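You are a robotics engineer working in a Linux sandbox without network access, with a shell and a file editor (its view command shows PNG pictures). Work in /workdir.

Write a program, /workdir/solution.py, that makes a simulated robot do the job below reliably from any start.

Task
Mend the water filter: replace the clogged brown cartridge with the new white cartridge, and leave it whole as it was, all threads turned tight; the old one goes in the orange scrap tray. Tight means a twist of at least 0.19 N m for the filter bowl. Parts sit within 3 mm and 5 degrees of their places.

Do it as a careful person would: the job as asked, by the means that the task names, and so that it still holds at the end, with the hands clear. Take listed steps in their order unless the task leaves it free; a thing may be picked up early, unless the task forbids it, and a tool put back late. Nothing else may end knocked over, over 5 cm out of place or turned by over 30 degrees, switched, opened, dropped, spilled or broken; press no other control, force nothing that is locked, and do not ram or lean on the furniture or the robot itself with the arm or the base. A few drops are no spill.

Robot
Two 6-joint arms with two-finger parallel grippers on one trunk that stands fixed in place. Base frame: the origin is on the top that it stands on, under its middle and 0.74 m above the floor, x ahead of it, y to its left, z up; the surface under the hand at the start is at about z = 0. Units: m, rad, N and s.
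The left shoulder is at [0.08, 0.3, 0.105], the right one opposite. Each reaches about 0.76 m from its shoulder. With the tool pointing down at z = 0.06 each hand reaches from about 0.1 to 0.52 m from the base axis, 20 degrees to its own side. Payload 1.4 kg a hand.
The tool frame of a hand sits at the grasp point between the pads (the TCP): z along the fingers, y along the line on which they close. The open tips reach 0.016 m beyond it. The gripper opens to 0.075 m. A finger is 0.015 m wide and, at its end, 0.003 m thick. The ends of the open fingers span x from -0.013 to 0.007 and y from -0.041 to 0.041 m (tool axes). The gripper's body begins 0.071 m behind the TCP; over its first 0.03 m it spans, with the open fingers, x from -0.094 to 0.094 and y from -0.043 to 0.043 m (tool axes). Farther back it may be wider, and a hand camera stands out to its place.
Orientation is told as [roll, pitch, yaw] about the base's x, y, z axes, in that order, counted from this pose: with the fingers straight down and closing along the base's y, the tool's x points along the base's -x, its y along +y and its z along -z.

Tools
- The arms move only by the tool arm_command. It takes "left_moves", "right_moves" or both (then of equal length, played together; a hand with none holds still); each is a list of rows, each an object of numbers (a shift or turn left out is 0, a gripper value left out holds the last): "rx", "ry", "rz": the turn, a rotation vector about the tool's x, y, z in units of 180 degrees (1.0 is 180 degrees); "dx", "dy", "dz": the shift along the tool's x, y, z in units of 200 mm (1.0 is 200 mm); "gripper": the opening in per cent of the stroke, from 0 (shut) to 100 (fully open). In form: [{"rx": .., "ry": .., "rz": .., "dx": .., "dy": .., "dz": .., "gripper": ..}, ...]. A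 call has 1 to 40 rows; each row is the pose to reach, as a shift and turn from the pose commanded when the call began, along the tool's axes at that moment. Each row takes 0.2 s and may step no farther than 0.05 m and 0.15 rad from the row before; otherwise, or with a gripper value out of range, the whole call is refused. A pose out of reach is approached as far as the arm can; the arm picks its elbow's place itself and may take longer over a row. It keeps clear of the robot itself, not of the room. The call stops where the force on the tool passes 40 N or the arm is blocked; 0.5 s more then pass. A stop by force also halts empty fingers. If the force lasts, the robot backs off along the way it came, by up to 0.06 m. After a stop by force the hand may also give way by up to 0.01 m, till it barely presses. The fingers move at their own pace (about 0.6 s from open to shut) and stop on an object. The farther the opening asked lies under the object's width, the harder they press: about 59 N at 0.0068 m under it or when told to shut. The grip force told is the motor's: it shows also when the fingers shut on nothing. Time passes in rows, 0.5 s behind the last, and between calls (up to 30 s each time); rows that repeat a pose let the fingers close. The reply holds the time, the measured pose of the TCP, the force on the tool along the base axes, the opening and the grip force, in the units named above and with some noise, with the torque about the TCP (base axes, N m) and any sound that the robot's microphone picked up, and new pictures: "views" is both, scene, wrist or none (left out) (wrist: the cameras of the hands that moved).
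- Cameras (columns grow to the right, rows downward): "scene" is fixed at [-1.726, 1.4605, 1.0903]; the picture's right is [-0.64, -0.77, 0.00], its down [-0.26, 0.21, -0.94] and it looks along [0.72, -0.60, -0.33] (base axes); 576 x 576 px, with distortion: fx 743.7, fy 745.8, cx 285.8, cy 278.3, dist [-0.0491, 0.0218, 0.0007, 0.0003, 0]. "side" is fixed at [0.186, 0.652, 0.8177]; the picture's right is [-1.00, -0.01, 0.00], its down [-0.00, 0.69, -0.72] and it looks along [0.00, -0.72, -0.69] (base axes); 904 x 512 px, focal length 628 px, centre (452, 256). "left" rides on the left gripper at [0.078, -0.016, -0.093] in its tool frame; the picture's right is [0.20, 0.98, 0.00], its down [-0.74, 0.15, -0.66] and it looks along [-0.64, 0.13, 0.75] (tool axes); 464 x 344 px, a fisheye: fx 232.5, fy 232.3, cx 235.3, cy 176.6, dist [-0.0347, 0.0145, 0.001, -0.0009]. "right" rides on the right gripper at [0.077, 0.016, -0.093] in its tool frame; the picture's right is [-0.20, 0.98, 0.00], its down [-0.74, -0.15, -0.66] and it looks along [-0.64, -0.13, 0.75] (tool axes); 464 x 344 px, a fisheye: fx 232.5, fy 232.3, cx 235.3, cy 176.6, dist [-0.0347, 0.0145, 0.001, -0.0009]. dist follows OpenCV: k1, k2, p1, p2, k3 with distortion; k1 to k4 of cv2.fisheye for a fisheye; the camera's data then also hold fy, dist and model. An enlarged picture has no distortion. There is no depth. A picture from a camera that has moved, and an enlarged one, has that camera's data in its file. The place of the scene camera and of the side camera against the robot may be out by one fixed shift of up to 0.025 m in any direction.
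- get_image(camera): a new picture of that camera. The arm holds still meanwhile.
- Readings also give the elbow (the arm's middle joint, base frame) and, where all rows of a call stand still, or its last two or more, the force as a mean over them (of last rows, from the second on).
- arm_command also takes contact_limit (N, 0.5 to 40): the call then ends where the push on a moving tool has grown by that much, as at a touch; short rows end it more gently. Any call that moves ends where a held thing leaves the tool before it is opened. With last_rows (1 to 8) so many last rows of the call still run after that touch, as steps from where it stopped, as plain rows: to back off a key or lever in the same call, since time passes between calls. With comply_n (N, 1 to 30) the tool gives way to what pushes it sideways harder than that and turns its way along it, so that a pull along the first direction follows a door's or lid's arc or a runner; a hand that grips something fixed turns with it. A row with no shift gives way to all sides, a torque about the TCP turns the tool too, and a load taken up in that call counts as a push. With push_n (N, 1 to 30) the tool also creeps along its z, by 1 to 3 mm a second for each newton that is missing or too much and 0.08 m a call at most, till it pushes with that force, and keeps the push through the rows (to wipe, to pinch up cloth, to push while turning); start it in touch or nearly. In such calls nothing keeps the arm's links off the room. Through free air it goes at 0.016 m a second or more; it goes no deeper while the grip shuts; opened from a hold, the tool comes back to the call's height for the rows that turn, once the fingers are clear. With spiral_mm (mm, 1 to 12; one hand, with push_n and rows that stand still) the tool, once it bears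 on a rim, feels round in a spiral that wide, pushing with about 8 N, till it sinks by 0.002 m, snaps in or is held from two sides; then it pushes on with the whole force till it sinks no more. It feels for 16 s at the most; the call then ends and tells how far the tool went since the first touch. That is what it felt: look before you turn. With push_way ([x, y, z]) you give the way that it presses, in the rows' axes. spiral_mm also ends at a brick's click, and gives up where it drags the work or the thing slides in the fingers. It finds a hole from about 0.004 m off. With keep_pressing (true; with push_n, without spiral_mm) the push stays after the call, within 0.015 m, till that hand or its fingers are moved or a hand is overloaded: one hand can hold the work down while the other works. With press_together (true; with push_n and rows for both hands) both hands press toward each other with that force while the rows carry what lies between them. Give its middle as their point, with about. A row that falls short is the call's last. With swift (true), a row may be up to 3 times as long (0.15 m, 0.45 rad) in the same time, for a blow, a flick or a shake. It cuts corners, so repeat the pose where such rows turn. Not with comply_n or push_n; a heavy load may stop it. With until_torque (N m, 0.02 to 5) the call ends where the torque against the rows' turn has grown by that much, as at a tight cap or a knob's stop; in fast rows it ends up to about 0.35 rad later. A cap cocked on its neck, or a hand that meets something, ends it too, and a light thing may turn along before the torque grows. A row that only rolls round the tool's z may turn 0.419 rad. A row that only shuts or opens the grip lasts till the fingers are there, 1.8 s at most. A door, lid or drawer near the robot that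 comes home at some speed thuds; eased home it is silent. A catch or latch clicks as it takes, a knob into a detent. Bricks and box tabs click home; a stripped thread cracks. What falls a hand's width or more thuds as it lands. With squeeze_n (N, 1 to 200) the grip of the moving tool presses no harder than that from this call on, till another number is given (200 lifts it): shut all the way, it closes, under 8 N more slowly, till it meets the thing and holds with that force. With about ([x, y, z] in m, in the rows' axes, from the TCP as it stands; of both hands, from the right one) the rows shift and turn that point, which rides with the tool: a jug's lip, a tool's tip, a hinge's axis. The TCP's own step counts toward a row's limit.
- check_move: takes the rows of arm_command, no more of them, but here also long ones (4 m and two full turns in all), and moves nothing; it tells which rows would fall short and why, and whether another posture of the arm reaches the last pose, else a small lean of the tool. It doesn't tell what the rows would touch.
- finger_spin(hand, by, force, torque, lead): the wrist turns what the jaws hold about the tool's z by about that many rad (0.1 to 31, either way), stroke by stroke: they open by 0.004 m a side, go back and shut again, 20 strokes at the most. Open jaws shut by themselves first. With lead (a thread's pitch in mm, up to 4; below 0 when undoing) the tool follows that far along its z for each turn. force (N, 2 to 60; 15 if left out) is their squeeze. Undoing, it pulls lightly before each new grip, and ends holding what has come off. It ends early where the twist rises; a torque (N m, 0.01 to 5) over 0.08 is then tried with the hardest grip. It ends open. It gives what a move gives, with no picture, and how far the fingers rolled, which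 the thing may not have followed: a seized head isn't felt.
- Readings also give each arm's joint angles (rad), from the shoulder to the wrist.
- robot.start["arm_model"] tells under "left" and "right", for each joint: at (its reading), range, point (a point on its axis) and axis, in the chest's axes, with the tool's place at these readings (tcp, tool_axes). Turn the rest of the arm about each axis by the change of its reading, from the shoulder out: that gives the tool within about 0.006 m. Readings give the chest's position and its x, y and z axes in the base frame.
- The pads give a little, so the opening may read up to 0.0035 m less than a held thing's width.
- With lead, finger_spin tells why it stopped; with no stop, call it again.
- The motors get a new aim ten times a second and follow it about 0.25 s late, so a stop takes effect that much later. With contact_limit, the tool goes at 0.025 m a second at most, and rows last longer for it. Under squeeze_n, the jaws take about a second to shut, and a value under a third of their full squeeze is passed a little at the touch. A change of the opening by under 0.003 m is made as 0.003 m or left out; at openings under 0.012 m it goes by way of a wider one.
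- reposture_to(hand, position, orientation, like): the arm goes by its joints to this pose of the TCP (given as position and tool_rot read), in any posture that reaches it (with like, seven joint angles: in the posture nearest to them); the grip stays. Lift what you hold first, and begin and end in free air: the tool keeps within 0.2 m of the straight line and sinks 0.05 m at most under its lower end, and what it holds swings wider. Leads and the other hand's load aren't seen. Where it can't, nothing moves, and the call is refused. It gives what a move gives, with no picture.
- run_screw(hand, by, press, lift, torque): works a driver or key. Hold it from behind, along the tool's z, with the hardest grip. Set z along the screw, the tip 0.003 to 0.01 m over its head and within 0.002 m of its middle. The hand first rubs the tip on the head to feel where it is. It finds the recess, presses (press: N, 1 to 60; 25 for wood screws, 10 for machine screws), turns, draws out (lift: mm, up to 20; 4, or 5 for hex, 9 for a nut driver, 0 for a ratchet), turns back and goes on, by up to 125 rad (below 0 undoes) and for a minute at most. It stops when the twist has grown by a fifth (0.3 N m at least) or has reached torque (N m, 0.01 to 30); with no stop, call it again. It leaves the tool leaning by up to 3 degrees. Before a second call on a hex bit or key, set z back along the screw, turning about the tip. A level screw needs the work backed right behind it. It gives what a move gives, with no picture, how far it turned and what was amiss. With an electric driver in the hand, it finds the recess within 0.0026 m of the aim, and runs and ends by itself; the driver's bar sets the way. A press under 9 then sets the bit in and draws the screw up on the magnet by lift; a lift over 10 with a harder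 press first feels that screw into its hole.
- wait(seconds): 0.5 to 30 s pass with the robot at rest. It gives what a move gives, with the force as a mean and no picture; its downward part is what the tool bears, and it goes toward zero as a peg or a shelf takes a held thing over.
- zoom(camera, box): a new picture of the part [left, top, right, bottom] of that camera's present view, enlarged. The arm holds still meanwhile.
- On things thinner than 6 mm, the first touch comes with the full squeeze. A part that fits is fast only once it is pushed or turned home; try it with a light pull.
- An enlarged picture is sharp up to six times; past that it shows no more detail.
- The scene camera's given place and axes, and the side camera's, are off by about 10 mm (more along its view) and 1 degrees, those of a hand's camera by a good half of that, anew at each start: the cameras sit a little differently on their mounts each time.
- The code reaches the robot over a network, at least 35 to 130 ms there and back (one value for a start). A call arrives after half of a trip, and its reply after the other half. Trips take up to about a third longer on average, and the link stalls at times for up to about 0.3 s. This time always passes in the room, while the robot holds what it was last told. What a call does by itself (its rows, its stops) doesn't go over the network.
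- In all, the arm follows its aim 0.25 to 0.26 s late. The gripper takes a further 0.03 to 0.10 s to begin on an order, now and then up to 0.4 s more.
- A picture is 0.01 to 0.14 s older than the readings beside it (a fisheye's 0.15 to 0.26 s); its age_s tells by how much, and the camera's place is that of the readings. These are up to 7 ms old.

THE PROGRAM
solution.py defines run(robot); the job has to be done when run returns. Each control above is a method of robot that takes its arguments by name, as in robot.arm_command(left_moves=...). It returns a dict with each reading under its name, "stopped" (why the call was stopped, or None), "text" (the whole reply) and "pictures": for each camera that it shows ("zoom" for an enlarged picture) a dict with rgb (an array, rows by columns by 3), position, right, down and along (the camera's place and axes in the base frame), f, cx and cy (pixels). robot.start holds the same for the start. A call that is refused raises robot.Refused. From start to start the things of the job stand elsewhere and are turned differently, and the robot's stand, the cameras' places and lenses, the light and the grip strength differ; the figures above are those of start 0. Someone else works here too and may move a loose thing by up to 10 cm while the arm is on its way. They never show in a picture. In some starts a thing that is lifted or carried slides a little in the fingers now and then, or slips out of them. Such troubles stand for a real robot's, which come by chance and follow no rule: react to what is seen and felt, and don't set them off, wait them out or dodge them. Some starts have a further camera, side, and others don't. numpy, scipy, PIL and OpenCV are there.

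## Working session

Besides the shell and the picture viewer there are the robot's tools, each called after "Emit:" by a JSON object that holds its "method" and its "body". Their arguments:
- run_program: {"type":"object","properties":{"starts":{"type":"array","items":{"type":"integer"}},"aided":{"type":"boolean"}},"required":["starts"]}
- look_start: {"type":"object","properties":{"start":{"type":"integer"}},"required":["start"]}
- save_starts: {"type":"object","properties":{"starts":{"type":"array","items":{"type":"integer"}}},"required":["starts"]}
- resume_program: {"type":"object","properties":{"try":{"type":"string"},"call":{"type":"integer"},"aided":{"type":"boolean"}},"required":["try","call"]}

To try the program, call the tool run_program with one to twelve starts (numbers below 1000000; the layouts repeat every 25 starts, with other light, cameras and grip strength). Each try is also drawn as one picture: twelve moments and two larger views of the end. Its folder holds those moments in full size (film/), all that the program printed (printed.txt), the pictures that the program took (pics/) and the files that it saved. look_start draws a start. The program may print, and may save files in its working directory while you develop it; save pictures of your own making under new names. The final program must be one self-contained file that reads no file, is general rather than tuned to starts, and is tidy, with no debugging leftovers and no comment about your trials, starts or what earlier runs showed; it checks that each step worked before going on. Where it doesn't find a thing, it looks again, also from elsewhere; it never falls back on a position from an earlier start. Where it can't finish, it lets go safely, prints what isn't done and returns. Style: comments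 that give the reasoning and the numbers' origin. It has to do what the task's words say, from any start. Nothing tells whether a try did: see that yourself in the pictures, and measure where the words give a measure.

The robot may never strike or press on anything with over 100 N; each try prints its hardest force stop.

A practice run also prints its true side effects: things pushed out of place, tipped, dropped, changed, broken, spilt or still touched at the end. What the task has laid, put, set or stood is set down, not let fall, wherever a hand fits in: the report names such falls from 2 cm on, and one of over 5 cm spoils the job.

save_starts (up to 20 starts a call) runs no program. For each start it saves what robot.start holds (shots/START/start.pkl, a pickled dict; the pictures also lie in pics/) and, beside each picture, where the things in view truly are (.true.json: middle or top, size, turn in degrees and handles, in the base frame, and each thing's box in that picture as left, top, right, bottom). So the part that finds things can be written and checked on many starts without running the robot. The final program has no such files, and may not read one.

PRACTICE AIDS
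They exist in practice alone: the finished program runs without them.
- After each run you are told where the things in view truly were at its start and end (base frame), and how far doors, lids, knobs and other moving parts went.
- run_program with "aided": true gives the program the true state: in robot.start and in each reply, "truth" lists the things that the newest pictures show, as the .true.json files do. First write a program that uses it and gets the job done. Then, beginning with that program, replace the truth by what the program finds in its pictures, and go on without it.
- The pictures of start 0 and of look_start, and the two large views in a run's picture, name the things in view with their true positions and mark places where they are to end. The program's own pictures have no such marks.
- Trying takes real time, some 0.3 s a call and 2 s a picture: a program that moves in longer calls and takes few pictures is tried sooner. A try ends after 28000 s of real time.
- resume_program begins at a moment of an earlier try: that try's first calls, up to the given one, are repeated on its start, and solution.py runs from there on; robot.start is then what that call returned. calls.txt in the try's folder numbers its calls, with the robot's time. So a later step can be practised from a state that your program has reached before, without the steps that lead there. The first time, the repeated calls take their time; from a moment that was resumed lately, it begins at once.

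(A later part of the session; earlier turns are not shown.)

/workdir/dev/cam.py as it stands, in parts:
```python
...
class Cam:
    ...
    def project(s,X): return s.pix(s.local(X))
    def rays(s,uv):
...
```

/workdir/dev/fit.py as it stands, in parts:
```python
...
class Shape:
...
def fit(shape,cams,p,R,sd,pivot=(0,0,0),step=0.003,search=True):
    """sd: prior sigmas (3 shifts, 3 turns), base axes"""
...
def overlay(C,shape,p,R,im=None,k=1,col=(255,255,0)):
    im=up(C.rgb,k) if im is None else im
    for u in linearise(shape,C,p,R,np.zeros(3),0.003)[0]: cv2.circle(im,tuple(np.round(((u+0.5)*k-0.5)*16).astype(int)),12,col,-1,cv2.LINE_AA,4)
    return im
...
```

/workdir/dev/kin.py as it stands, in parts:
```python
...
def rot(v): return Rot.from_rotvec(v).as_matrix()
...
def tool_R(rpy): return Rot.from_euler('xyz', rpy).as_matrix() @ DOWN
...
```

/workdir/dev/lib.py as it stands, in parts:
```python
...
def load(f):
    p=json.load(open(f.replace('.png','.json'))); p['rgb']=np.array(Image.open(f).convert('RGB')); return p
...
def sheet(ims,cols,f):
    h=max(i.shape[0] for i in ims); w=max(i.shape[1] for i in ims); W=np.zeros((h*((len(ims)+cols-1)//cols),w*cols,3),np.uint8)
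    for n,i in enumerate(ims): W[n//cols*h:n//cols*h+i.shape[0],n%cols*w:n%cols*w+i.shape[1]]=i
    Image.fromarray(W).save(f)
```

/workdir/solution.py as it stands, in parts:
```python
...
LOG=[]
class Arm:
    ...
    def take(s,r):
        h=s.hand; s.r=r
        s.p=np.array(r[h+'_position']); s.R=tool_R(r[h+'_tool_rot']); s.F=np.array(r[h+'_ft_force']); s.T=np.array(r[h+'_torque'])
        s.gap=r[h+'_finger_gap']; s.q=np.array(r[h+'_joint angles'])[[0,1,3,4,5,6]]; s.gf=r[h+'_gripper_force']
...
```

View /workdir/pics/m.png

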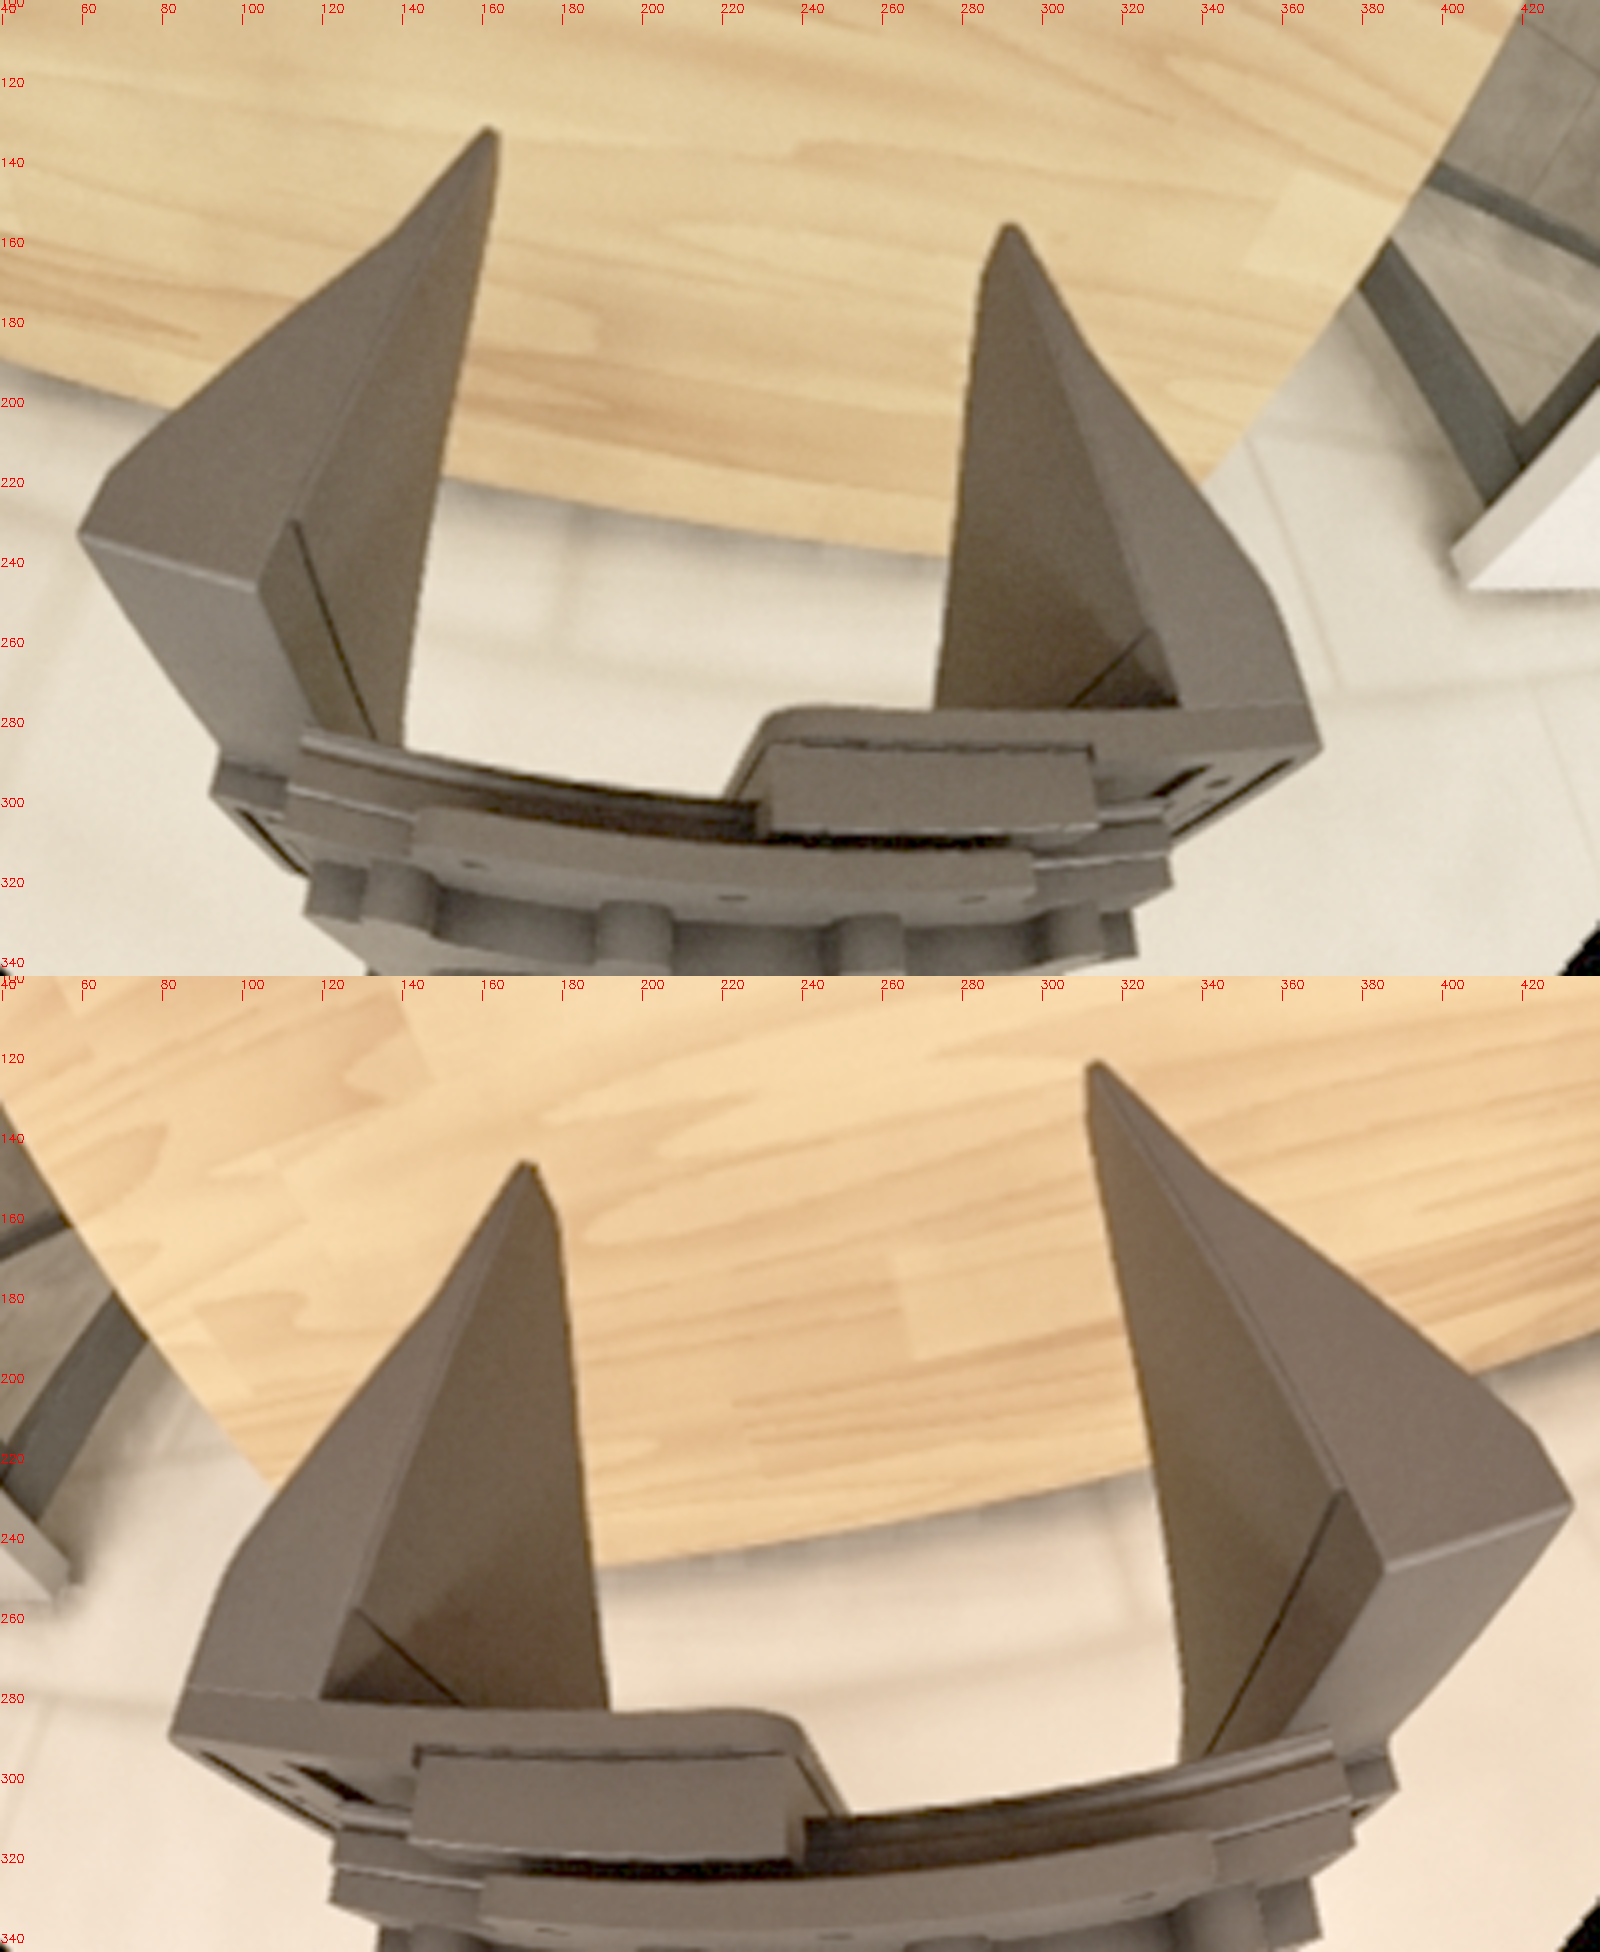

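```bash
cd /workdir; cat > dev/t8.py <<'E'
for f in ('lib','fit'): exec(open(f'/workdir/dev/{f}.py').read())
from scipy.optimize import least_squares
def toolcam(s,h):
    S=pickle.load(open(f'shots/{s}/start.pkl','rb')); C=Cam(S['pictures'][h]); p=np.array(S[h+'_position']); R=tool_R(S[h+'_tool_rot'])
    C.p=R.T@(C.p-p); C.R=R.T@C.R; C.gap=S[h+'_finger_gap']; return C
if __name__=='__main__':
  for s,h,pts,y0,sg in ((0,'left',dict(apex=((490,127),(1010,222)),ik=((500,160),(982,275)),ok1=((395,232),(1088,345)),ok2=((108,470),(1272,595)),cor=((78,533),(1308,705)),icor=((257,590),(1180,708)),cre=((297,520),(1148,630))),0,-1),
      (21,'right',dict(apex=((1097,1060),(527,1160)),ik=((1087,1120),(560,1222)),ok1=((1215,1170),(435,1298)),ok2=((1535,1432),(232,1560)),cor=((1575,1503),(187,1688)),icor=((1387,1568),(322,1700)),cre=((1342,1490),(357,1608))),976,1)):
    C=toolcam(s,h); print(C.p,C.gap)
    for k,(a,b) in pts.items():
        a=np.array([a[0]/4+39.625,(a[1]-y0)/4+99.625]); b=np.array([b[0]/4+39.625,(b[1]-y0)/4+99.625])
        r=least_squares(lambda v:np.r_[C.project(v[:3]*[1,sg,1]+[0,v[3],0])-a,C.project(v[:3]*[1,-sg,1]+[0,v[3],0])-b,v[3]*1000],[0,.04,0,0]); print(k,(r.x*1000).round(1),r.fun.round(1))
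        for yy in (.039,):
            for u,s_ in ((a,sg),(b,-sg)):
                d=C.rays(u); print('     ',((C.p+d*(s_*yy-C.p[1])/d[1])*1000).round(1),end='')
        print()
  print(np.array([toolcam(s,'left').p for s in range(25)]).std(0),np.array([toolcam(s,'left').f for s in range(25)]).std(0))
E
python dev/t8.py
```

```text
[ 0.0775 -0.016  -0.0937] 0.0749
apex [-25.3  56.5  68.8  -0. ] [-0.1  0.8  0.2 -0.8 -0. ]
      [ 19.5 -39.   -1.3]      [-1.  39.  29.2]
ik [-36.5  54.4  68.4  -0. ] [-0.6  4.2  0.8 -4.4 -0. ]
      [ 11.  -39.    4.6]      [-14.3  39.   31.3]
ok1 [-22.9  63.4  27.9  -0. ] [-0.1  0.4  0.1 -0.5 -0. ]
      [ 28.8 -39.  -34.6]      [ 7.7 39.  -9.6]
ok2 [-48.  109.1 -14.   -0. ] [ 0.8 -2.9  0.   3.5 -0. ]
      [ 46.3 -39.  -74.5]      [ 22.8  39.  -57.5]
cor [-34.8  98.1 -39.2   0. ] [-1.   3.1 -0.3 -3.8  0. ]
      [ 46.1 -39.  -77.8]      [ 22.9  39.  -68.7]
icor [-21.4  59.9 -45.8   0. ] [-0.6  2.2 -0.1 -2.6  0. ]
      [ 25.9 -39.  -68. ]      [  5.6  39.  -60. ]
cre [-23.1  58.8 -32.8   0. ] [-0.2  1.   0.  -1.2  0. ]
      [ 23.6 -39.  -60.7]      [  3.3  39.  -49.4]
[ 0.0779  0.015  -0.0916] 0.075
apex [-16.1  61.4  73.5  -0. ] [ 0.   0.3 -0.1 -0.3 -0. ]
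      [29.4 39.  -6.1]      [ 11.3 -39.   25. ]
ik [-30.1  58.2  70.5   0. ] [ 0.2  1.8 -0.4 -1.8  0. ]
      [18.7 39.  -1.1]      [ -2.8 -39.   27.3]
ok1 [-17.   71.5  31.9   0. ] [ 0.1  0.4 -0.1 -0.4  0. ]
      [ 37.7  39.  -39. ]      [ 18.5 -39.  -14.7]
ok2 [-45.2 125.1 -13.3   0. ] [-1.4 -4.8 -0.1  5.7  0. ]
      [ 50.8  39.  -75.3]      [ 31.3 -39.  -59.8]
cor [-29.1 109.5 -43.   -0. ] [ 0.9  2.5  0.4 -3.1 -0. ]
      [ 50.8  39.  -78.8]      [ 31.3 -39.  -71.5]
icor [-15.7  66.5 -49.2  -0. ] [ 0.6  2.2  0.2 -2.7 -0. ]
      [ 34.4  39.  -71.3]      [ 15.7 -39.  -64.5]
cre [-17.3  65.8 -35.   -0. ] [ 0.   0.1  0.  -0.2 -0. ]
      [ 33.   39.  -64.9]      [ 14.3 -39.  -53.9]
[0.0002 0.0002 0.0001] [0. 0.]
```

```bash
cd /workdir; cat > dev/t9.py <<'E'
__name__='x'; exec(open('/workdir/dev/t8.py').read())
for s,h,pts,y0,sg in ((0,'left',dict(apex=((490,127),(1010,222)),ik=((500,160),(982,275)),ok1=((395,232),(1088,345)),ok2=((108,470),(1272,595)),cor=((78,533),(1308,705)),icor=((257,590),(1180,708)),cre=((297,520),(1148,630))),0,-1),
      (21,'right',dict(apex=((1097,1060),(527,1160)),ik=((1087,1120),(560,1222)),ok1=((1215,1170),(435,1298)),ok2=((1535,1432),(232,1560)),cor=((1575,1503),(187,1688)),icor=((1387,1568),(322,1700)),cre=((1342,1490),(357,1608))),976,1)):
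    C=toolcam(s,h); p0=C.p.copy(); R0=C.R.copy()
    U=np.array([[[a[0]/4+39.625,(a[1]-y0)/4+99.625] for a in ab] for ab in pts.values()])
    def f(v):
        C.p=p0+v[:3]; C.R=rot(v[3:6])@R0; X=v[6:].reshape(-1,3)
        w=np.array([2,.3,.7,.7,1,1,1])[:,None]
        return np.r_[((C.project(X*[1,sg,1])-U[:,0])*w).ravel(),((C.project(X*[1,-sg,1])-U[:,1])*w).ravel(),v[:3]/.005,v[3:6]/.01,(X[0]-[.006,.039,.016])/1e-4]
    r=least_squares(f,np.r_[np.zeros(6),np.tile([0,.04,0],7)]); print(r.x[:3]*1000,np.degrees(r.x[3:6])); print(list(pts)); print((r.x[6:].reshape(-1,3)*1000).round(1)); print(r.fun[:28].round(1))
    e={'left':((403,745),(935,708)),'right':((1183,1745),(610,1708))}[h]
    for a,s_ in zip(e,(sg,-sg)):
        d=C.rays(np.array([a[0]/4+39.625,(a[1]-y0)/4+99.625])); print('inner end',((C.p+d*(s_*.0385-C.p[1])/d[1])*1000).round(1))
E
python dev/t9.py
```

```text
[-0.4811  5.8885 -2.4484] [ 0.6217 -0.0522 -0.2898]
['apex', 'ik', 'ok1', 'ok2', 'cor', 'icor', 'cre']
[[  6.   39.   16. ]
 [ -1.4  37.3  15.2]
 [  9.5  42.5 -14.5]
 [ -3.5  69.9 -45.1]
 [  6.6  61.4 -62.1]
 [ 14.7  37.8 -65.9]
 [ 12.9  37.5 -57.3]]
[-0.   0.3 -0.2  1.1  0.1 -0.3  0.9 -3.1 -0.5  1.6 -0.3  1.   0.  -0.1  0.1 -0.3  0.2 -1.1 -0.1  0.4 -0.   3.7 -0.1 -1.9 -0.  -1.2 -0.   0.1]
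inner end [-54.7 -38.5 -51.4]
inner end [-44.5  38.5 -38.5]
[-11.5836  -6.5499   2.6791] [-0.4584 -0.2415 -0.1601]
['apex', 'ik', 'ok1', 'ok2', 'cor', 'icor', 'cre']
[[  6.   39.   16. ]
 [ -2.9  37.   14.1]
 [  6.6  44.7 -11.8]
 [-11.4  78.7 -39.9]
 [  0.9  66.7 -59.6]
 [ 10.6  39.5 -63.9]
 [  9.   39.5 -55.2]]
[-0.1  0.4  0.1  0.5  0.   0.1 -1.2 -3.9  0.6  1.6  0.5  1.5 -0.1 -0.5  0.1 -0.3 -0.1 -0.5 -0.  -0.1 -0.1  4.6  0.2 -2.   0.1 -1.8 -0.   0.5]
inner end [-58.   38.5 -51.2]
inner end [-47.1 -38.5 -39.5]
```

```bash
cd /workdir; cat > dev/t10.py <<'E'
__name__='x'; exec(open('/workdir/dev/t8.py').read())
import sys
# canonical: right hand (near finger at +y). lines: tip edge, inner edge, outer edge, outer 2
near=[[(5,37.5,16),(-3,37.3,14.5)],[(-5,37.3,13),(-45,38.3,-36)],[(6,40.5,15),(8,43.5,-12)],[(7.5,45,-14),(-4,69,-41)]]
far=[[(a[0],-a[1],a[2]),(b[0],-b[1],b[2])] for a,b in near]
Ls=np.array(near+far,float)/1000
def shape(h): return Shape(lines=[(a*[1,1 if h=='right' else -1,1],b*[1,1 if h=='right' else -1,1]) for a,b in Ls])
cams={(s,h):toolcam(s,h) for s in range(25) for h in ('left','right')}
res={}
for it in range(6):
    A=[[] for _ in Ls]; T=[]
    for (s,h),C in cams.items():
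        r=fit(shape(h),[C],np.zeros(3),np.eye(3),[.005]*3+[.01]*3,pivot=C.p,step=0.001); res[s,h]=r
        if r['q']<0.5: continue
        m=np.array([1,1 if h=='right' else -1,1]); T.append(np.r_[r['p']*m,r['tot'][3:]*m*m[1],r['tot'][:3]*m])
        for k,(a,b) in enumerate(Ls):
            i=r['I']==200+k; t=(r['P'][i]*m-a)@(b-a)/((b-a)@(b-a)); g=r['J'][i,:3]*m; gg=np.linalg.norm(g,axis=1)
            A[k].append(np.c_[t,g*(r['res'][i]/gg**2)[:,None],r['w'][i]/(1+r['res'][i]**2)])
    T=np.array(T); print(len(T),'mean',(T.mean(0)*1000).round(1),'sd',(T.std(0)*1000).round(1),'q',np.median([r['q'] for r in res.values()]))
    for k in range(len(Ls)):
        a=np.vstack(A[k]); B=np.c_[1-a[:,0],a[:,0]]*a[:,4:]**.5; Ls[k]+=np.linalg.lstsq(B,a[:,1:4]*a[:,4:]**.5,rcond=None)[0]
print((Ls*1000).round(1).tolist()); print({k:round(r['q'],2) for k,r in res.items()})
np.save('dev/fingers.npy',Ls)
sheet([overlay(cams[k],shape(k[1]),res[k]['p'],res[k]['R'],k=2)[180:560,180:800] for k in sorted(res,key=lambda k:res[k]['q'])[:8]+[(0,'left'),(21,'right'),(6,'right'),(6,'left')]],3,'pics/m.png')
print(res[6,'right']['p'],res[6,'left']['p'])
E
time python dev/t10.py
```

```text
50 mean [ 0.3  0.3  0.7 -2.2  0.1  0.8  0.3  0.2  0.7] sd [5.7 4.2 5.2 4.4 4.3 2.9 5.5 3.9 5.2] q 0.7628947552636917
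50 mean [ 0.3  0.4  0.6 -3.9  0.7  1.6  0.2  0.1  0.5] sd [5.8 4.2 5.3 4.5 3.5 3.5 5.6 4.  5.3] q 0.8613699390112795
50 mean [ 0.3  0.4  0.6 -4.5  0.9  2.3  0.2  0.1  0.4] sd [5.8 4.2 5.3 4.8 2.9 3.9 5.8 4.  5.3] q 0.8986893708889387
50 mean [ 0.3  0.4  0.5 -4.5  1.   2.6  0.1  0.1  0.4] sd [5.8 4.2 5.3 5.  2.9 4.1 5.8 4.  5.3] q 0.907768117879291
50 mean [ 0.2  0.4  0.5 -4.4  0.9  2.7  0.1  0.1  0.4] sd [5.8 4.2 5.3 5.  3.  4.1 5.8 4.1 5.3] q 0.9314503941593255
50 mean [ 0.2  0.3  0.5 -4.2  0.6  2.7  0.1  0.2  0.4] sd [5.8 4.2 5.3 5.1 3.1 4.1 5.9 4.1 5.3] q 0.9331841565705941
[[[5.0, 37.7, 16.0], [-3.0, 37.3, 14.5]], [[-5.1, 36.9, 13.0], [-44.9, 39.0, -36.1]], [[5.9, 40.3, 15.0], [8.2, 43.9, -11.9]], [[7.5, 45.0, -14.0], [-4.9, 68.0, -41.5]], [[5.0, -38.3, 15.6], [-3.0, -37.6, 14.3]], [[-5.0, -37.2, 13.0], [-45.1, -38.1, -36.0]], [[6.2, -40.7, 15.0], [8.0, -43.5, -12.0]], [[7.3, -44.9, -14.0], [-3.0, -69.7, -40.7]]]
{(0, 'left'): 0.97, (0, 'right'): 0.83, (1, 'left'): 0.93, (1, 'right'): 0.93, (2, 'left'): 0.98, (2, 'right'): 0.87, (3, 'left'): 0.91, (3, 'right'): 0.88, (4, 'left'): 0.9, (4, 'right'): 0.99, (5, 'left'): 0.99, (5, 'right'): 0.98, (6, 'left'): 0.89, (6, 'right'): 0.93, (7, 'left'): 0.99, (7, 'right'): 0.87, (8, 'left'): 0.98, (8, 'right'): 0.94, (9, 'left'): 0.9, (9, 'right'): 0.93, (10, 'left'): 0.99, (10, 'right'): 0.86, (11, 'left'): 0.95, (11, 'right'): 0.88, (12, 'left'): 0.98, (12, 'right'): 0.95, (13, 'left'): 0.91, (13, 'right'): 0.93, (14, 'left'): 0.96, (14, 'right'): 0.91, (15, 'left'): 0.87, (15, 'right'): 0.98, (16, 'left'): 0.96, (16, 'right'): 0.89, (17, 'left'): 0.91, (17, 'right'): 0.99, (18, 'left'): 0.94, (18, 'right'): 0.97, (19, 'left'): 0.91, (19, 'right'): 0.84, (20, 'left'): 0.9, (20, 'right'): 0.97, (21, 'left'): 0.97, (21, 'right'):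 0.88, (22, 'left'): 0.94, (22, 'right'): 0.98, (23, 'left'): 0.95, (23, 'right'): 0.97, (24, 'left'): 0.85, (24, 'right'): 0.92}
[ 0.0026  0.0014 -0.0035] [ 0.0139  0.0017 -0.0072]
real	0m11.751s
user	0m21.100s
sys	0m1.062s
```

View /workdir/pics/m.png

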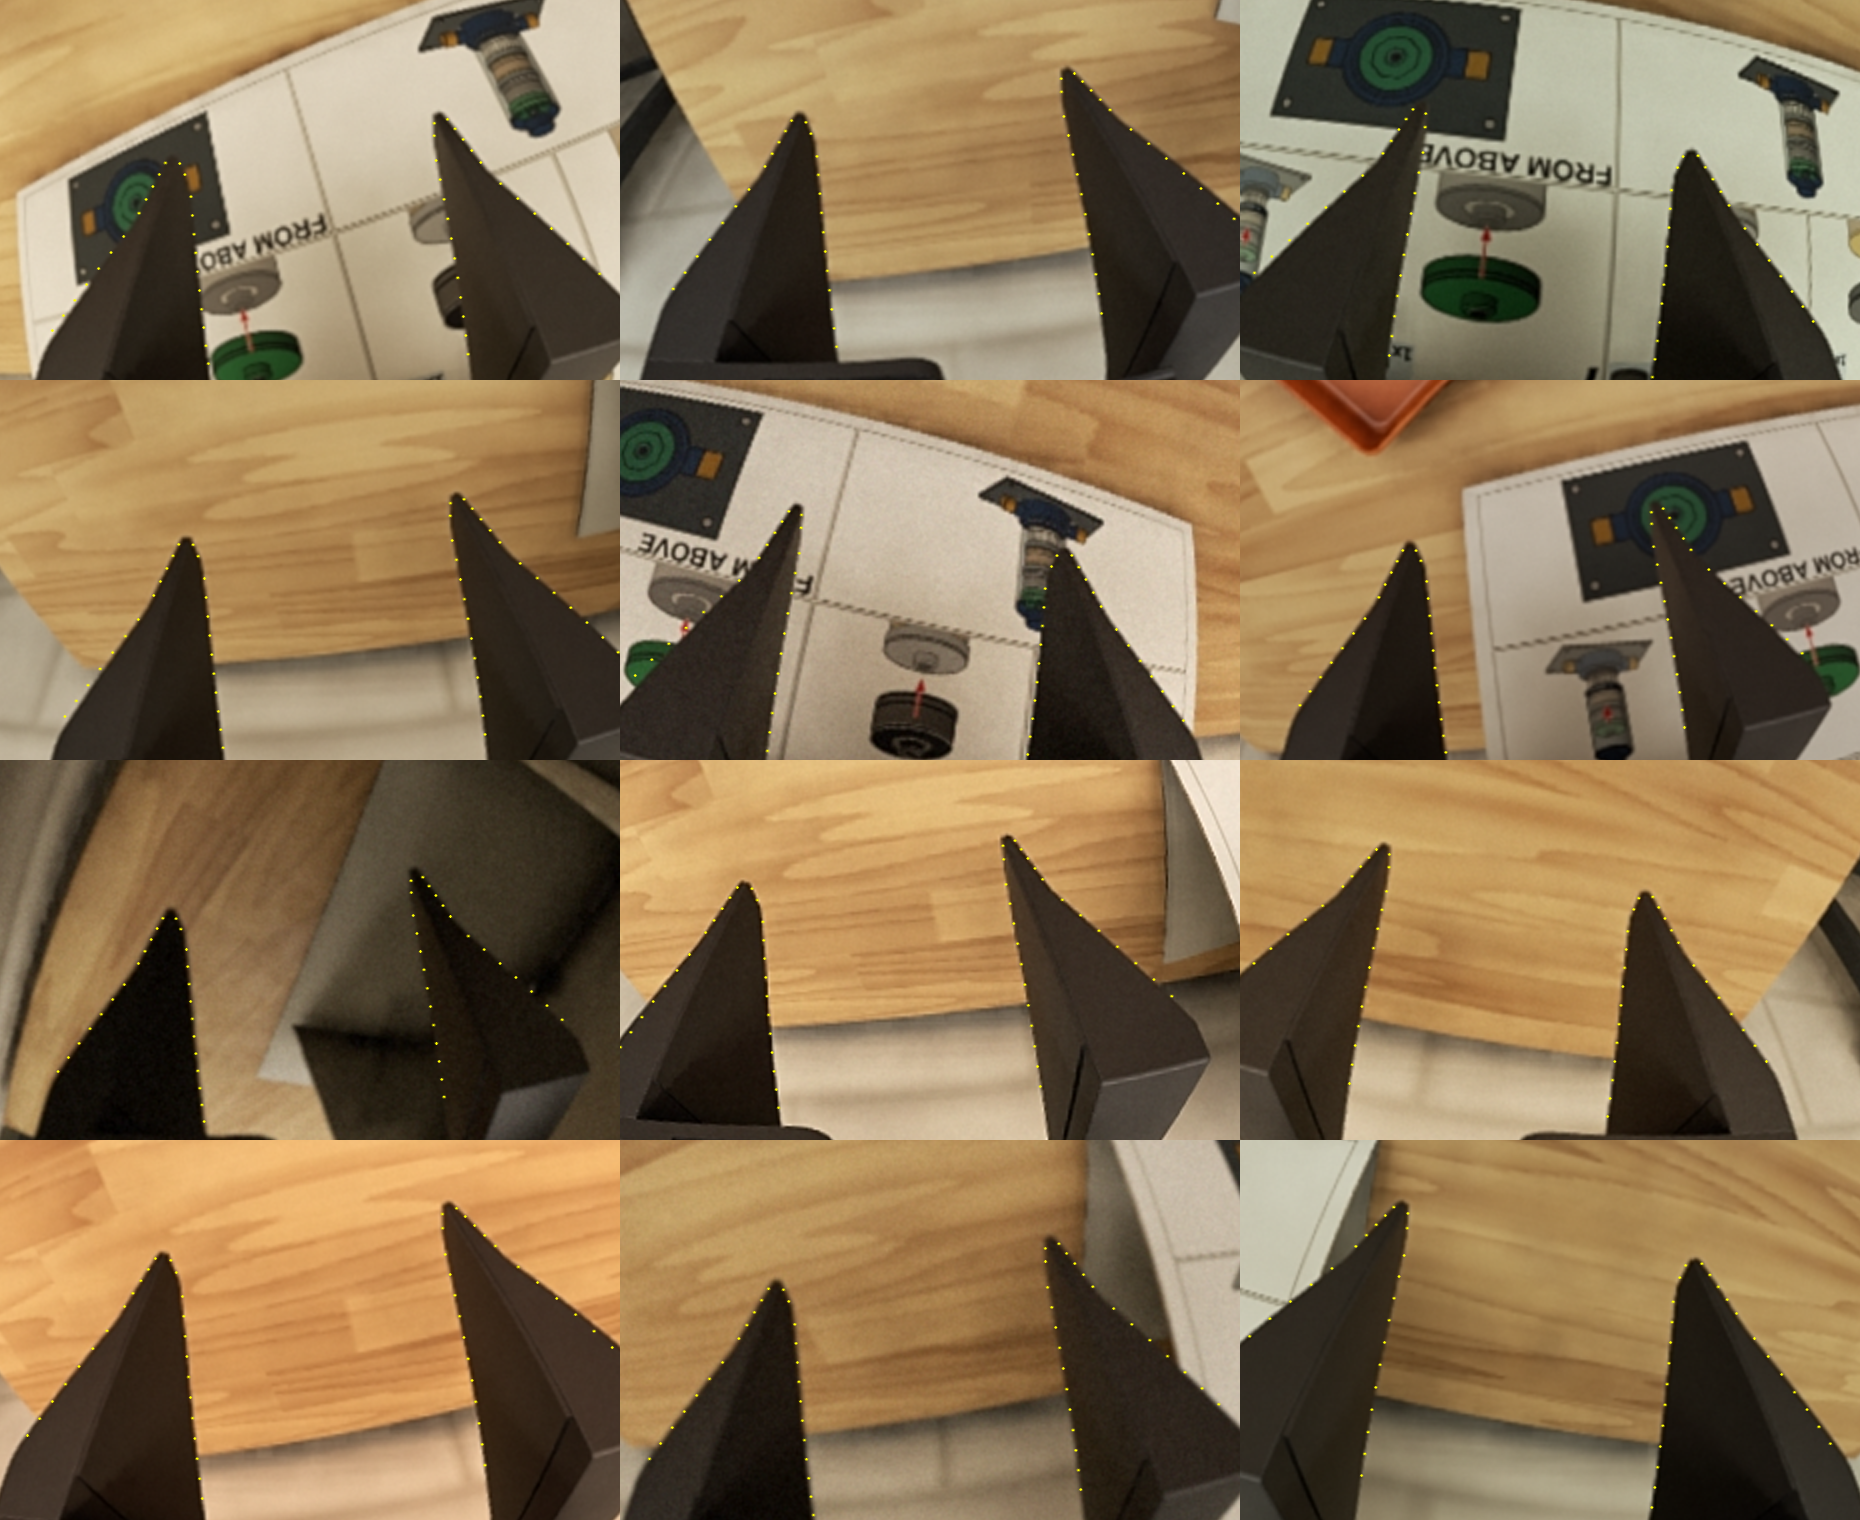

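```bash
mkdir -p /workdir/src; cd /workdir; cat > src/p1.py <<'E'
"""Mend the water filter: swap the clogged brown cartridge for the white one.

From the bottom up the filter is: a base bolted to the table, the brown
cartridge, a mesh, the resin cartridge, a mesh, the carbon cartridge, the green
strainer, and over them all the screwed-on bowl. Each part has a spigot on top
and a socket below. A cartridge sits loose on its spigot; the meshes and the
strainer are push fits, so each comes up with the cartridge under it.

The arms' readings are a centimetre out, and the spigots allow about 2 mm. So
the readings only steer short moves: before every grasp and every fit the hand's
own camera measures the parts against the fingers and against each other.

Units are m, rad and N. A pose is a pair (position, rotation matrix).
"""
import itertools

import cv2
import numpy as np
from scipy.sparse.csgraph import dijkstra
from scipy.spatial.transform import Rotation


class Trouble(Exception):
    """A step did not work out."""


# ---------------------------------------------------------------- geometry

UP = np.array([0.0, 0.0, 1.0])
LEVEL = np.eye(3)
DOWN = np.diag([-1.0, 1.0, -1.0])  # the tool's axes with the fingers straight down
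DEG = np.pi / 180
norm = np.linalg.norm


def rot(vector):
    vector = np.asarray(vector, float)
    return Rotation.from_rotvec(vector.reshape(-1, 3)).as_matrix().reshape(vector.shape + (3,))


def rotvec(R):
    return Rotation.from_matrix(R).as_rotvec()


def yawed(angle):
    return rot(np.multiply.outer(angle, UP))


def heading(angle):
    return np.stack([np.cos(angle), np.sin(angle), 0 * angle], -1)


def bearing(vector):
    return np.arctan2(vector[..., 1], vector[..., 0])


def leaning(yaw, tilt):
    """The tool with its fingers tilted from straight down toward the heading yaw."""
    return yawed(yaw) @ rot([0, -tilt, 0]) @ DOWN


def swing(a, b):
    """The shortest rotation vector that turns the unit vector a into b."""
    axis = np.cross(a, b)
    return axis * np.arctan2(norm(axis), a @ b) / (norm(axis) + 1e-12)


def compose(a, b):
    return a[0] + a[1] @ b[0], a[1] @ b[1]


def inverse(a):
    return -a[1].T @ a[0], a[1].T


def shifted(pose, by):
    return pose[0] + by, pose[1]


def circle(radius, z, n=12):
    return radius * heading(np.arange(n) * 2 * np.pi / n) + z * UP


def between(a, b, n):
    """n poses in even steps from a to b, without a itself."""
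    turn = rotvec(b[1] @ a[1].T)
    return [(a[0] + (b[0] - a[0]) * k / n, rot(turn * k / n) @ a[1]) for k in range(1, n + 1)]


# -------------------------------------------------------------- kinematics
# Lengths and joint ranges are those of robot.start["arm_model"].

UPPER_ARM, FOREARM, ELBOW_KINK = 0.264, 0.2522, 0.2403
SHOULDER_OUT, SHOULDER_UP, WRIST_LINK = 0.02, 0.105, 0.074
WRIST = np.array([-0.044, 0.0, -0.167])  # where the last two axes cross, in tool axes
JOINT_LOW = np.array([-2.58, -1.53, 0.04, -1.53, -1.53, -2.05])
JOINT_HIGH = np.array([2.58, 2.05, 3.05, 1.53, 1.53, 2.05])


def solve_arm(foot, p, R):
    """Joint angles for tool poses, how far they are inside their ranges, and the arm's corners."""
    wrist = p + R @ WRIST
    azimuth = bearing(wrist - foot)
    out, across = heading(azimuth), heading(azimuth + np.pi / 2)
    x, z = R[..., 0], R[..., 2]
    pitch = np.arctan2((z * out).sum(-1), z[..., 2]) % (2 * np.pi)
    side = np.arcsin(np.clip((z * across).sum(-1), -1, 1))
    link = np.sin(pitch)[..., None] * out + np.cos(pitch)[..., None] * UP
    back = np.cross(across, link)
    roll = np.arctan2((np.cross(back, x) * z).sum(-1), (back * x).sum(-1))
    shoulder, knuckle = foot + SHOULDER_OUT * out + SHOULDER_UP * UP, wrist - WRIST_LINK * link
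    span = knuckle - shoulder
    length = norm(span, axis=-1)
    bend = np.arccos(np.clip((length**2 - UPPER_ARM**2 - FOREARM**2) / (2 * UPPER_ARM * FOREARM), -1, 1))
    lift = np.arctan2((span * out).sum(-1), span[..., 2]) - np.arctan2(
        FOREARM * np.sin(bend), UPPER_ARM + FOREARM * np.cos(bend))
    q = np.stack([azimuth, lift, bend + ELBOW_KINK, pitch - lift - bend - ELBOW_KINK, side, roll], -1)
    # A stretched elbow or a wrist over the foot's axis needs wide swings for small steps.
    room = np.minimum.reduce([np.minimum(q - JOINT_LOW, JOINT_HIGH - q).min(-1), bend - 0.3,
                              10 * (((wrist - foot) * out).sum(-1) - 0.05)])
    elbow = shoulder + UPPER_ARM * (np.sin(lift)[..., None] * out + np.cos(lift)[..., None] * UP)
    return q, room, (shoulder, elbow, knuckle, wrist, back)


def jacobian(foot, p, R):
    """How the tool's position and rotation answer to the six joints."""
    q, _, (shoulder, elbow, knuckle, wrist, back) = solve_arm(foot, p, R)
    across = heading(q[0] + np.pi / 2)
    axes = np.array([UP, across, across, across, -back, R[:, 2]])
    points = np.array([foot, shoulder, elbow, knuckle, wrist, wrist])
    return np.vstack([np.cross(axes, p - points).T, axes.T])
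E
cat > dev/t11.py <<'E'
exec(open('/workdir/src/p1.py').read())
import pickle
np.set_printoptions(precision=4,suppress=True,linewidth=200)
L=pickle.load(open('runs/005_start6/log.pkl','rb'))
for l in L[::2]:
    foot=np.array([.06,.3 if l['hand']=='left' else -.3,0]); q,room,_=solve_arm(foot,l['p'],l['R']); print(l['hand'],q,l['q'],room.round(2))
p,R=l['p'],l['R']; J=jacobian(foot,p,R); d=np.array([1,2,-1,3,1,-2])*1e-4; t=J@d
print((solve_arm(foot,p+t[:3],rot(t[3:])@R)[0]-q)*1e4)
for s in range(25):
    S=pickle.load(open(f'shots/{s}/start.pkl','rb')); print(S['arm_model']['left']['point'][0],S['arm_model']['right']['point'][0],S['chest position'],end='|') if s%6==0 else 0
E
python dev/t11.py
```

```text
right [ 1.266  -0.1702  1.5492  1.2376  0.002  -0.0069] [ 1.267 -0.171  1.553  1.236  1.569 -0.007] 0.29
right [ 1.2628  0.0405  1.5885  1.3466  0.0022 -0.0011] [1.262 0.04  1.592 1.344 1.569 0.   ] 0.18
right [ 1.2618 -0.5827  2.4123  0.5139  0.0001 -0.0001] [ 1.26  -0.581  2.412  0.511  1.569 -0.002] 0.64
right [ 1.2613 -0.4607  2.028   0.8043  0.0005 -0.0005] [ 1.262 -0.459  2.028  0.801  1.571  0.   ] 0.73
right [ 1.588  -0.2109  1.7826  1.0359 -0.6077  0.7679] [ 1.587 -0.211  1.784  1.033  2.176  0.766] 0.49
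right [ 1.2624 -0.1181  1.3172  1.2615 -0.0023  0.0003] [ 1.264 -0.117  1.318  1.26   1.574  0.002] 0.27
left [-1.1983 -0.2657  1.7471  1.3182 -0.0022  0.0007] [ 1.199 -0.265  1.751  1.314  1.569  0.   ] 0.21
left [-1.1997 -0.3988  2.1582  1.0211 -0.0011 -0.0025] [ 1.201 -0.4    2.161  1.018  1.571  0.003] 0.51
left [-1.2019 -0.8258  2.4748  0.7296  0.0028 -0.005 ] [ 1.201 -0.824  2.477  0.726  1.573  0.003] 0.58
left [-1.6133 -0.3791  1.8481  1.1788  0.6568 -0.8599] [ 1.611 -0.379  1.85   1.175  2.225  0.857] 0.35
left [-1.2015 -0.478   1.7738  1.0658  0.0131 -0.0153] [ 1.203 -0.478  1.777  1.063  1.585  0.016] 0.46
[ 1.0004  2.0003 -0.9997  2.9995  0.9995 -1.9998]
[0.06, 0.3, -0.0409] [0.06, -0.3, -0.0409] [-0.0001, 0.0, 0.1051]|[0.06, 0.3, -0.0409] [0.06, -0.3, -0.0409] [0.0001, -0.0001, 0.1051]|[0.06, 0.3, -0.0409] [0.06, -0.3, -0.0409] [0.0001, 0.0002, 0.105]|[0.06, 0.3, -0.0409] [0.06, -0.3, -0.0409] [0.0, 0.0001, 0.1049]|[0.06, 0.3, -0.0409] [0.06, -0.3, -0.0409] [-0.0001, -0.0, 0.1051]|
```

```bash
cd /workdir; cat > src/p2.py <<'E'


# --------------------------------------------------------------- obstacles
# An obstacle is a function that gives each point's distance from it.

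def post(centre, radius, top):
    def distance(X):
        out, over = norm(X[..., :2] - centre[:2], axis=-1) - radius, X[..., 2] - top
        return np.hypot(np.maximum(out, 0), np.maximum(over, 0)) + np.minimum(np.maximum(out, over), 0)
    return distance


def convex(pose, faces):
    """A body bounded by faces (normal, offset) in its own axes."""
    normals = np.array([n for n, _ in faces], float)
    offsets = np.array([d for _, d in faces])
    return lambda X: ((X - pose[0]) @ pose[1] @ normals.T - offsets).max(-1)


def block(pose, half_x, half_y, top):
    def distance(X):
        local = (X - pose[0]) @ pose[1]
        beyond = np.concatenate([abs(local[..., :2]), local[..., 2:]], -1) - [half_x, half_y, top]
        return norm(np.maximum(beyond, 0), axis=-1) + np.minimum(beyond.max(-1), 0)
    return distance


def rod(a, b, radius):
    def distance(X):
        along = ((X - a) * (b - a)).sum(-1) / ((b - a)**2).sum(-1)
        return norm(X - a - np.clip(along, 0, 1)[..., None] * (b - a), axis=-1) - radius
    return distance


def balls(centres, radii):
    return lambda X: (norm(X[..., None, :] - centres, axis=-1) - radii).min(-1)


def fixtures():
    """The table and the robot's own mast, which leans back from a round foot at the origin."""
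    return {"table": lambda X: X[..., 2],
            "mast foot": post(np.zeros(3), 0.048, 0.085),
            "mast": rod(np.array([0, 0, 0.06]), np.array([-0.085, 0, 0.6]), 0.025)}


# The hand as balls (x, y, z, radius) in tool axes, sized from pictures of it and from
# the robot's description. A finger's y counts from its inner face.
FINGER_BALLS = np.array([[1, 2, 10, 7], [-6, 4, -8, 12], [-22, 6, -24, 12], [0, 10, -32, 14],
                         [-42, 12, -46, 17], [-2, 15, -55, 18], [-70, 12, -66, 15]]) / 1000
PALM_BALLS = np.array([[x, y, -89, 18] for x in (-78, -44, -10) for y in (-32, 0, 32)]
                      + [[-44, 0, -125, 36], [30, 0, -100, 12], [55, 0, -100, 12]]) / 1000
CAMERA_BALL = np.array([0.083, 0.016, -0.099, 0.019])  # on the right hand; mirrored on the left


# -------------------------------------------------------------------- arms

class Arm:
    """One arm: its readings, its shape, and moves that check their own outcome."""

    def __init__(self, robot, side, room):
        self.robot, self.side, self.room = robot, side, room
        self.mirror = np.array([1, 1 if side == "right" else -1, 1])
        self.foot = np.array(robot.start["arm_model"][side]["point"][0]) * [1, 1, 0]
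        self.other = None
        self.load = np.zeros((0, 4))  # what the fingers hold, as balls
        self.mount = (np.zeros(3), LEVEL)  # the camera's error on its mount, in tool axes
        self.note(robot.start)
        self.aim = self.pose  # the commanded pose; the soft joints rest a few mm off it

    def note(self, reply):
        def read(name):
            return np.array(reply[f"{self.side}_{name}"], float)
        self.pose = read("position"), Rotation.from_euler("xyz", read("tool_rot")).as_matrix() @ DOWN
        self.force, self.torque, self.gap = read("ft_force"), read("torque"), float(read("finger_gap"))

    def azimuth(self, point):
        return bearing(point - self.foot)

    def body(self, p, R, gap=None):
        """Balls that cover the arm at these poses: links first, then the hand, fingers and load last."""
        _, room, (shoulder, elbow, knuckle, wrist, back) = solve_arm(self.foot, p, R)
        links = [shoulder + (elbow - shoulder) * t for t in np.linspace(0, 1, 6)]
        links += [elbow + (knuckle - elbow) * t for t in np.linspace(0.2, 1, 5)] + [wrist, wrist - 0.06 * back]
        radii = [0.05] + [0.035] * 4 + [0.045] + [0.03] * 4 + [0.04, 0.036, 0.036]
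        finger = FINGER_BALLS + [0, (self.gap if gap is None else gap) / 2, 0, 0]
        hand = np.vstack([PALM_BALLS, CAMERA_BALL * [*self.mirror, 1], finger, finger * [1, -1, 1, 1], self.load])
        centres = p[..., None, :] + hand[:, :3] @ np.swapaxes(R, -1, -2)
        return np.concatenate([np.stack(links, -2), centres], -2), np.r_[radii, hand[:, 3]], room

    def clearance(self, p, R, touching=(), gap=None):
        """Least distance from anything at each pose, or -1 out of reach.

        The fingers and their load may meet the obstacles named in touching.
        """
        centres, radii, room = self.body(p, R, gap)
        links, grasping = 13, 2 * len(FINGER_BALLS) + len(self.load)
        obstacles = dict(self.room, arm=balls(*self.other.body(*self.other.pose)[:2]))
        least = np.full(room.shape, 1.0)
        for name, distance in obstacles.items():
            part = slice(1, -grasping if name in touching else None)
            least = np.minimum(least, (distance(centres[..., part, :]) - radii[part]).min(-1))
        hand = centres[..., links:, :]
        for own in (post(self.foot, 0.05, 0.14), rod(centres[..., :1, :], centres[..., 5:6, :], 0.03)):
            least = np.minimum(least, (own(hand) - radii[links:]).min(-1))
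        return np.where(room > 0.03, least, -1)

    def path_clearance(self, poses, touching=(), gap=None):
        p, R = np.array([a[0] for a in poses]), np.array([a[1] for a in poses])
        return self.clearance(p, R, touching, gap).min()

    def rows(self, poses, gripper=None):
        rows = []
        for pose in poses:
            shift, turn = compose(inverse(self.aim), pose)
            row = dict(zip(("dx", "dy", "dz", "rx", "ry", "rz"), np.r_[shift / 0.2, rotvec(turn) / np.pi].tolist()))
            rows.append(row if gripper is None else dict(row, gripper=gripper))
        return rows

    def play(self, poses, gripper=None, **options):
        return play({self: poses}, gripper, **options)

    def reaches(self, poses):
        """Asks the robot, since a row that it can't reach falls short without a word."""
        picks = np.unique(np.linspace(0, len(poses) - 1, min(len(poses), 40)).astype(int))
        reply = self.robot.check_move(**{self.side + "_moves": self.rows([poses[k] for k in picks])})
        return "every row is in reach" in reply["text"]

    def line(self, pose, step=0.02, start=None):
        start = start or self.aim
        size = max(norm(pose[0] - start[0]), 0.2 * norm(rotvec(pose[1] @ start[1].T)))
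        return between(start, pose, max(1, int(np.ceil(size / step))))

    def grip(self, opening, **options):
        self.play([self.aim], float(np.clip(opening / 0.075, 0, 1) * 100), **options)


def play(moves, gripper=None, **options):
    """Plays lists of poses on one or both arms. Returns why the robot stopped early, or None."""
    count = max(len(poses) for poses in moves.values())
    for first in range(0, count, 40):
        picks = range(first, min(first + 40, count))
        parts = {arm: [poses[min(k, len(poses) - 1)] for k in picks] for arm, poses in moves.items()}
        robot = next(iter(moves)).robot
        reply = robot.arm_command(**{arm.side + "_moves": arm.rows(poses, gripper) for arm, poses in parts.items()},
                                  **options)
        for arm, poses in parts.items():
            arm.note(reply)
            arm.other.note(reply)
            arm.aim = arm.pose if reply["stopped"] else poses[-1]
        if reply["stopped"]:
            return reply["stopped"]
    return None


def look_pose(arm, azimuth, roll, reach=0.26):
    """A pose high over everything: the leaflet is 0.265 m tall, and z = 0.33 needs this much tilt."""
    return arm.foot + reach * heading(azimuth) + 0.33 * UP, leaning(azimuth, 50 * DEG) @ yawed(roll)


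def rise(arm):
    """Poses from the start up to looking height, before anything is known of the table.

    The hand goes straight up as far as it can; then it tilts with its camera keeping over
    one spot, so that it sweeps little space that it didn't fill at the start.
    """
    p, R = arm.aim
    azimuth, camera = arm.azimuth(p), CAMERA_BALL[:3] * [1, 0, 1]
    top = np.r_[p[:2], 0.17], R
    poses, spot = arm.line(top), p + R @ camera
    for t in np.linspace(0, 1, 13)[1:]:
        turned = rot(-t * 50 * DEG * heading(azimuth + np.pi / 2)) @ R
        poses.append((np.r_[(spot - turned @ camera)[:2], 0.17 + 0.16 * t], turned))
    return poses
E
cat > src/dev0.py <<'E'


# DEV ONLY
import pickle, time
np.set_printoptions(precision=4, suppress=True, linewidth=200)
CALLS=[]; LOG=[]
_play=play
def play(moves, gripper=None, **options):
    r=_play(moves,gripper,**options)
    for a in moves: CALLS.append(dict(side=a.side,aim=a.aim,pose=a.pose,F=a.force,T=a.torque,gap=a.gap,stop=r,n=len(moves[a])))
    return r
def dump(): pickle.dump(dict(calls=CALLS,log=LOG),open('log.pkl','wb'))
E
cat > src/e1.py <<'E'
def run(robot):
    t0=time.time()
    room=fixtures(); arms=[Arm(robot,s,room) for s in ('left','right')]; arms[0].other,arms[1].other=arms[::-1]
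    def snap():
        for a in arms:
            r=robot.get_image(camera=a.side); a.note(r); LOG.append(dict(side=a.side,pose=a.pose,pic=r['pictures'][a.side],gap=a.gap))
    for a in arms: LOG.append(dict(side=a.side,pose=a.pose,pic=robot.start['pictures'][a.side],gap=a.gap))
    mv={a:rise(a) for a in arms}
    print([a.reaches(mv[a]) for a in arms]); play(mv)
    st={a:np.array([a.azimuth(a.aim[0]),0,norm((a.aim[0]-a.foot)[:2])]) for a in arms}
    def go(az,roll):
        g=np.array([az*DEG,roll*DEG,0.26]); mv={}
        for a in arms:
            n=int(max(abs(g-st[a])/[.08,.13,.02]))+1
            ps=[look_pose(a,*(st[a]+(g-st[a])*k/n)) for k in range(1,n+1)]
            mv[a]=a.line(ps[0])+ps[1:]; st[a]=g
        ok=[a.reaches(mv[a]) for a in arms]; print(az,roll,ok,[round(a.path_clearance(mv[a]),3) for a in arms]); assert all(ok)
        play(mv)
    go(0,0)
    for az,roll in ((-55,100),(0,100),(55,100),(55,-100),(0,-100),(-55,-100)):
        go(az,roll); snap()
    go(0,0); snap()
    if 'side' in robot.start['pictures'] and abs(robot.start['pictures']['side']['position'][0]-0.186)<0.03:
        a=arms[1]; rng=np.random.default_rng(0); out=[]
        while len(out)<250:
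            az=rng.uniform(-.3,.3); p=a.foot+rng.uniform(.12,.3)*heading(np.array(az))+rng.uniform(.03,.3)*UP; R=leaning(az+rng.uniform(-1.4,1.4),rng.uniform(0,1.1))
            c=float(a.clearance(p,R,touching=('table',)))
            if -0.03<c<0.03:
                t=robot.check_move(right_moves=a.rows([(p,R)]))['text']; out.append((p,R,c,t))
        pickle.dump(out,open('chk.pkl','wb'))
    dump(); print('real',t0,time.time()-t0)
E
cat > b.sh <<'E'
#!/bin/sh
cd /workdir/src; cat "$@" > ../solution.py
E
chmod +x b.sh; ./b.sh p1.py p2.py dev0.py e1.py; python -c "import solution"
```

```text
(no output)
```

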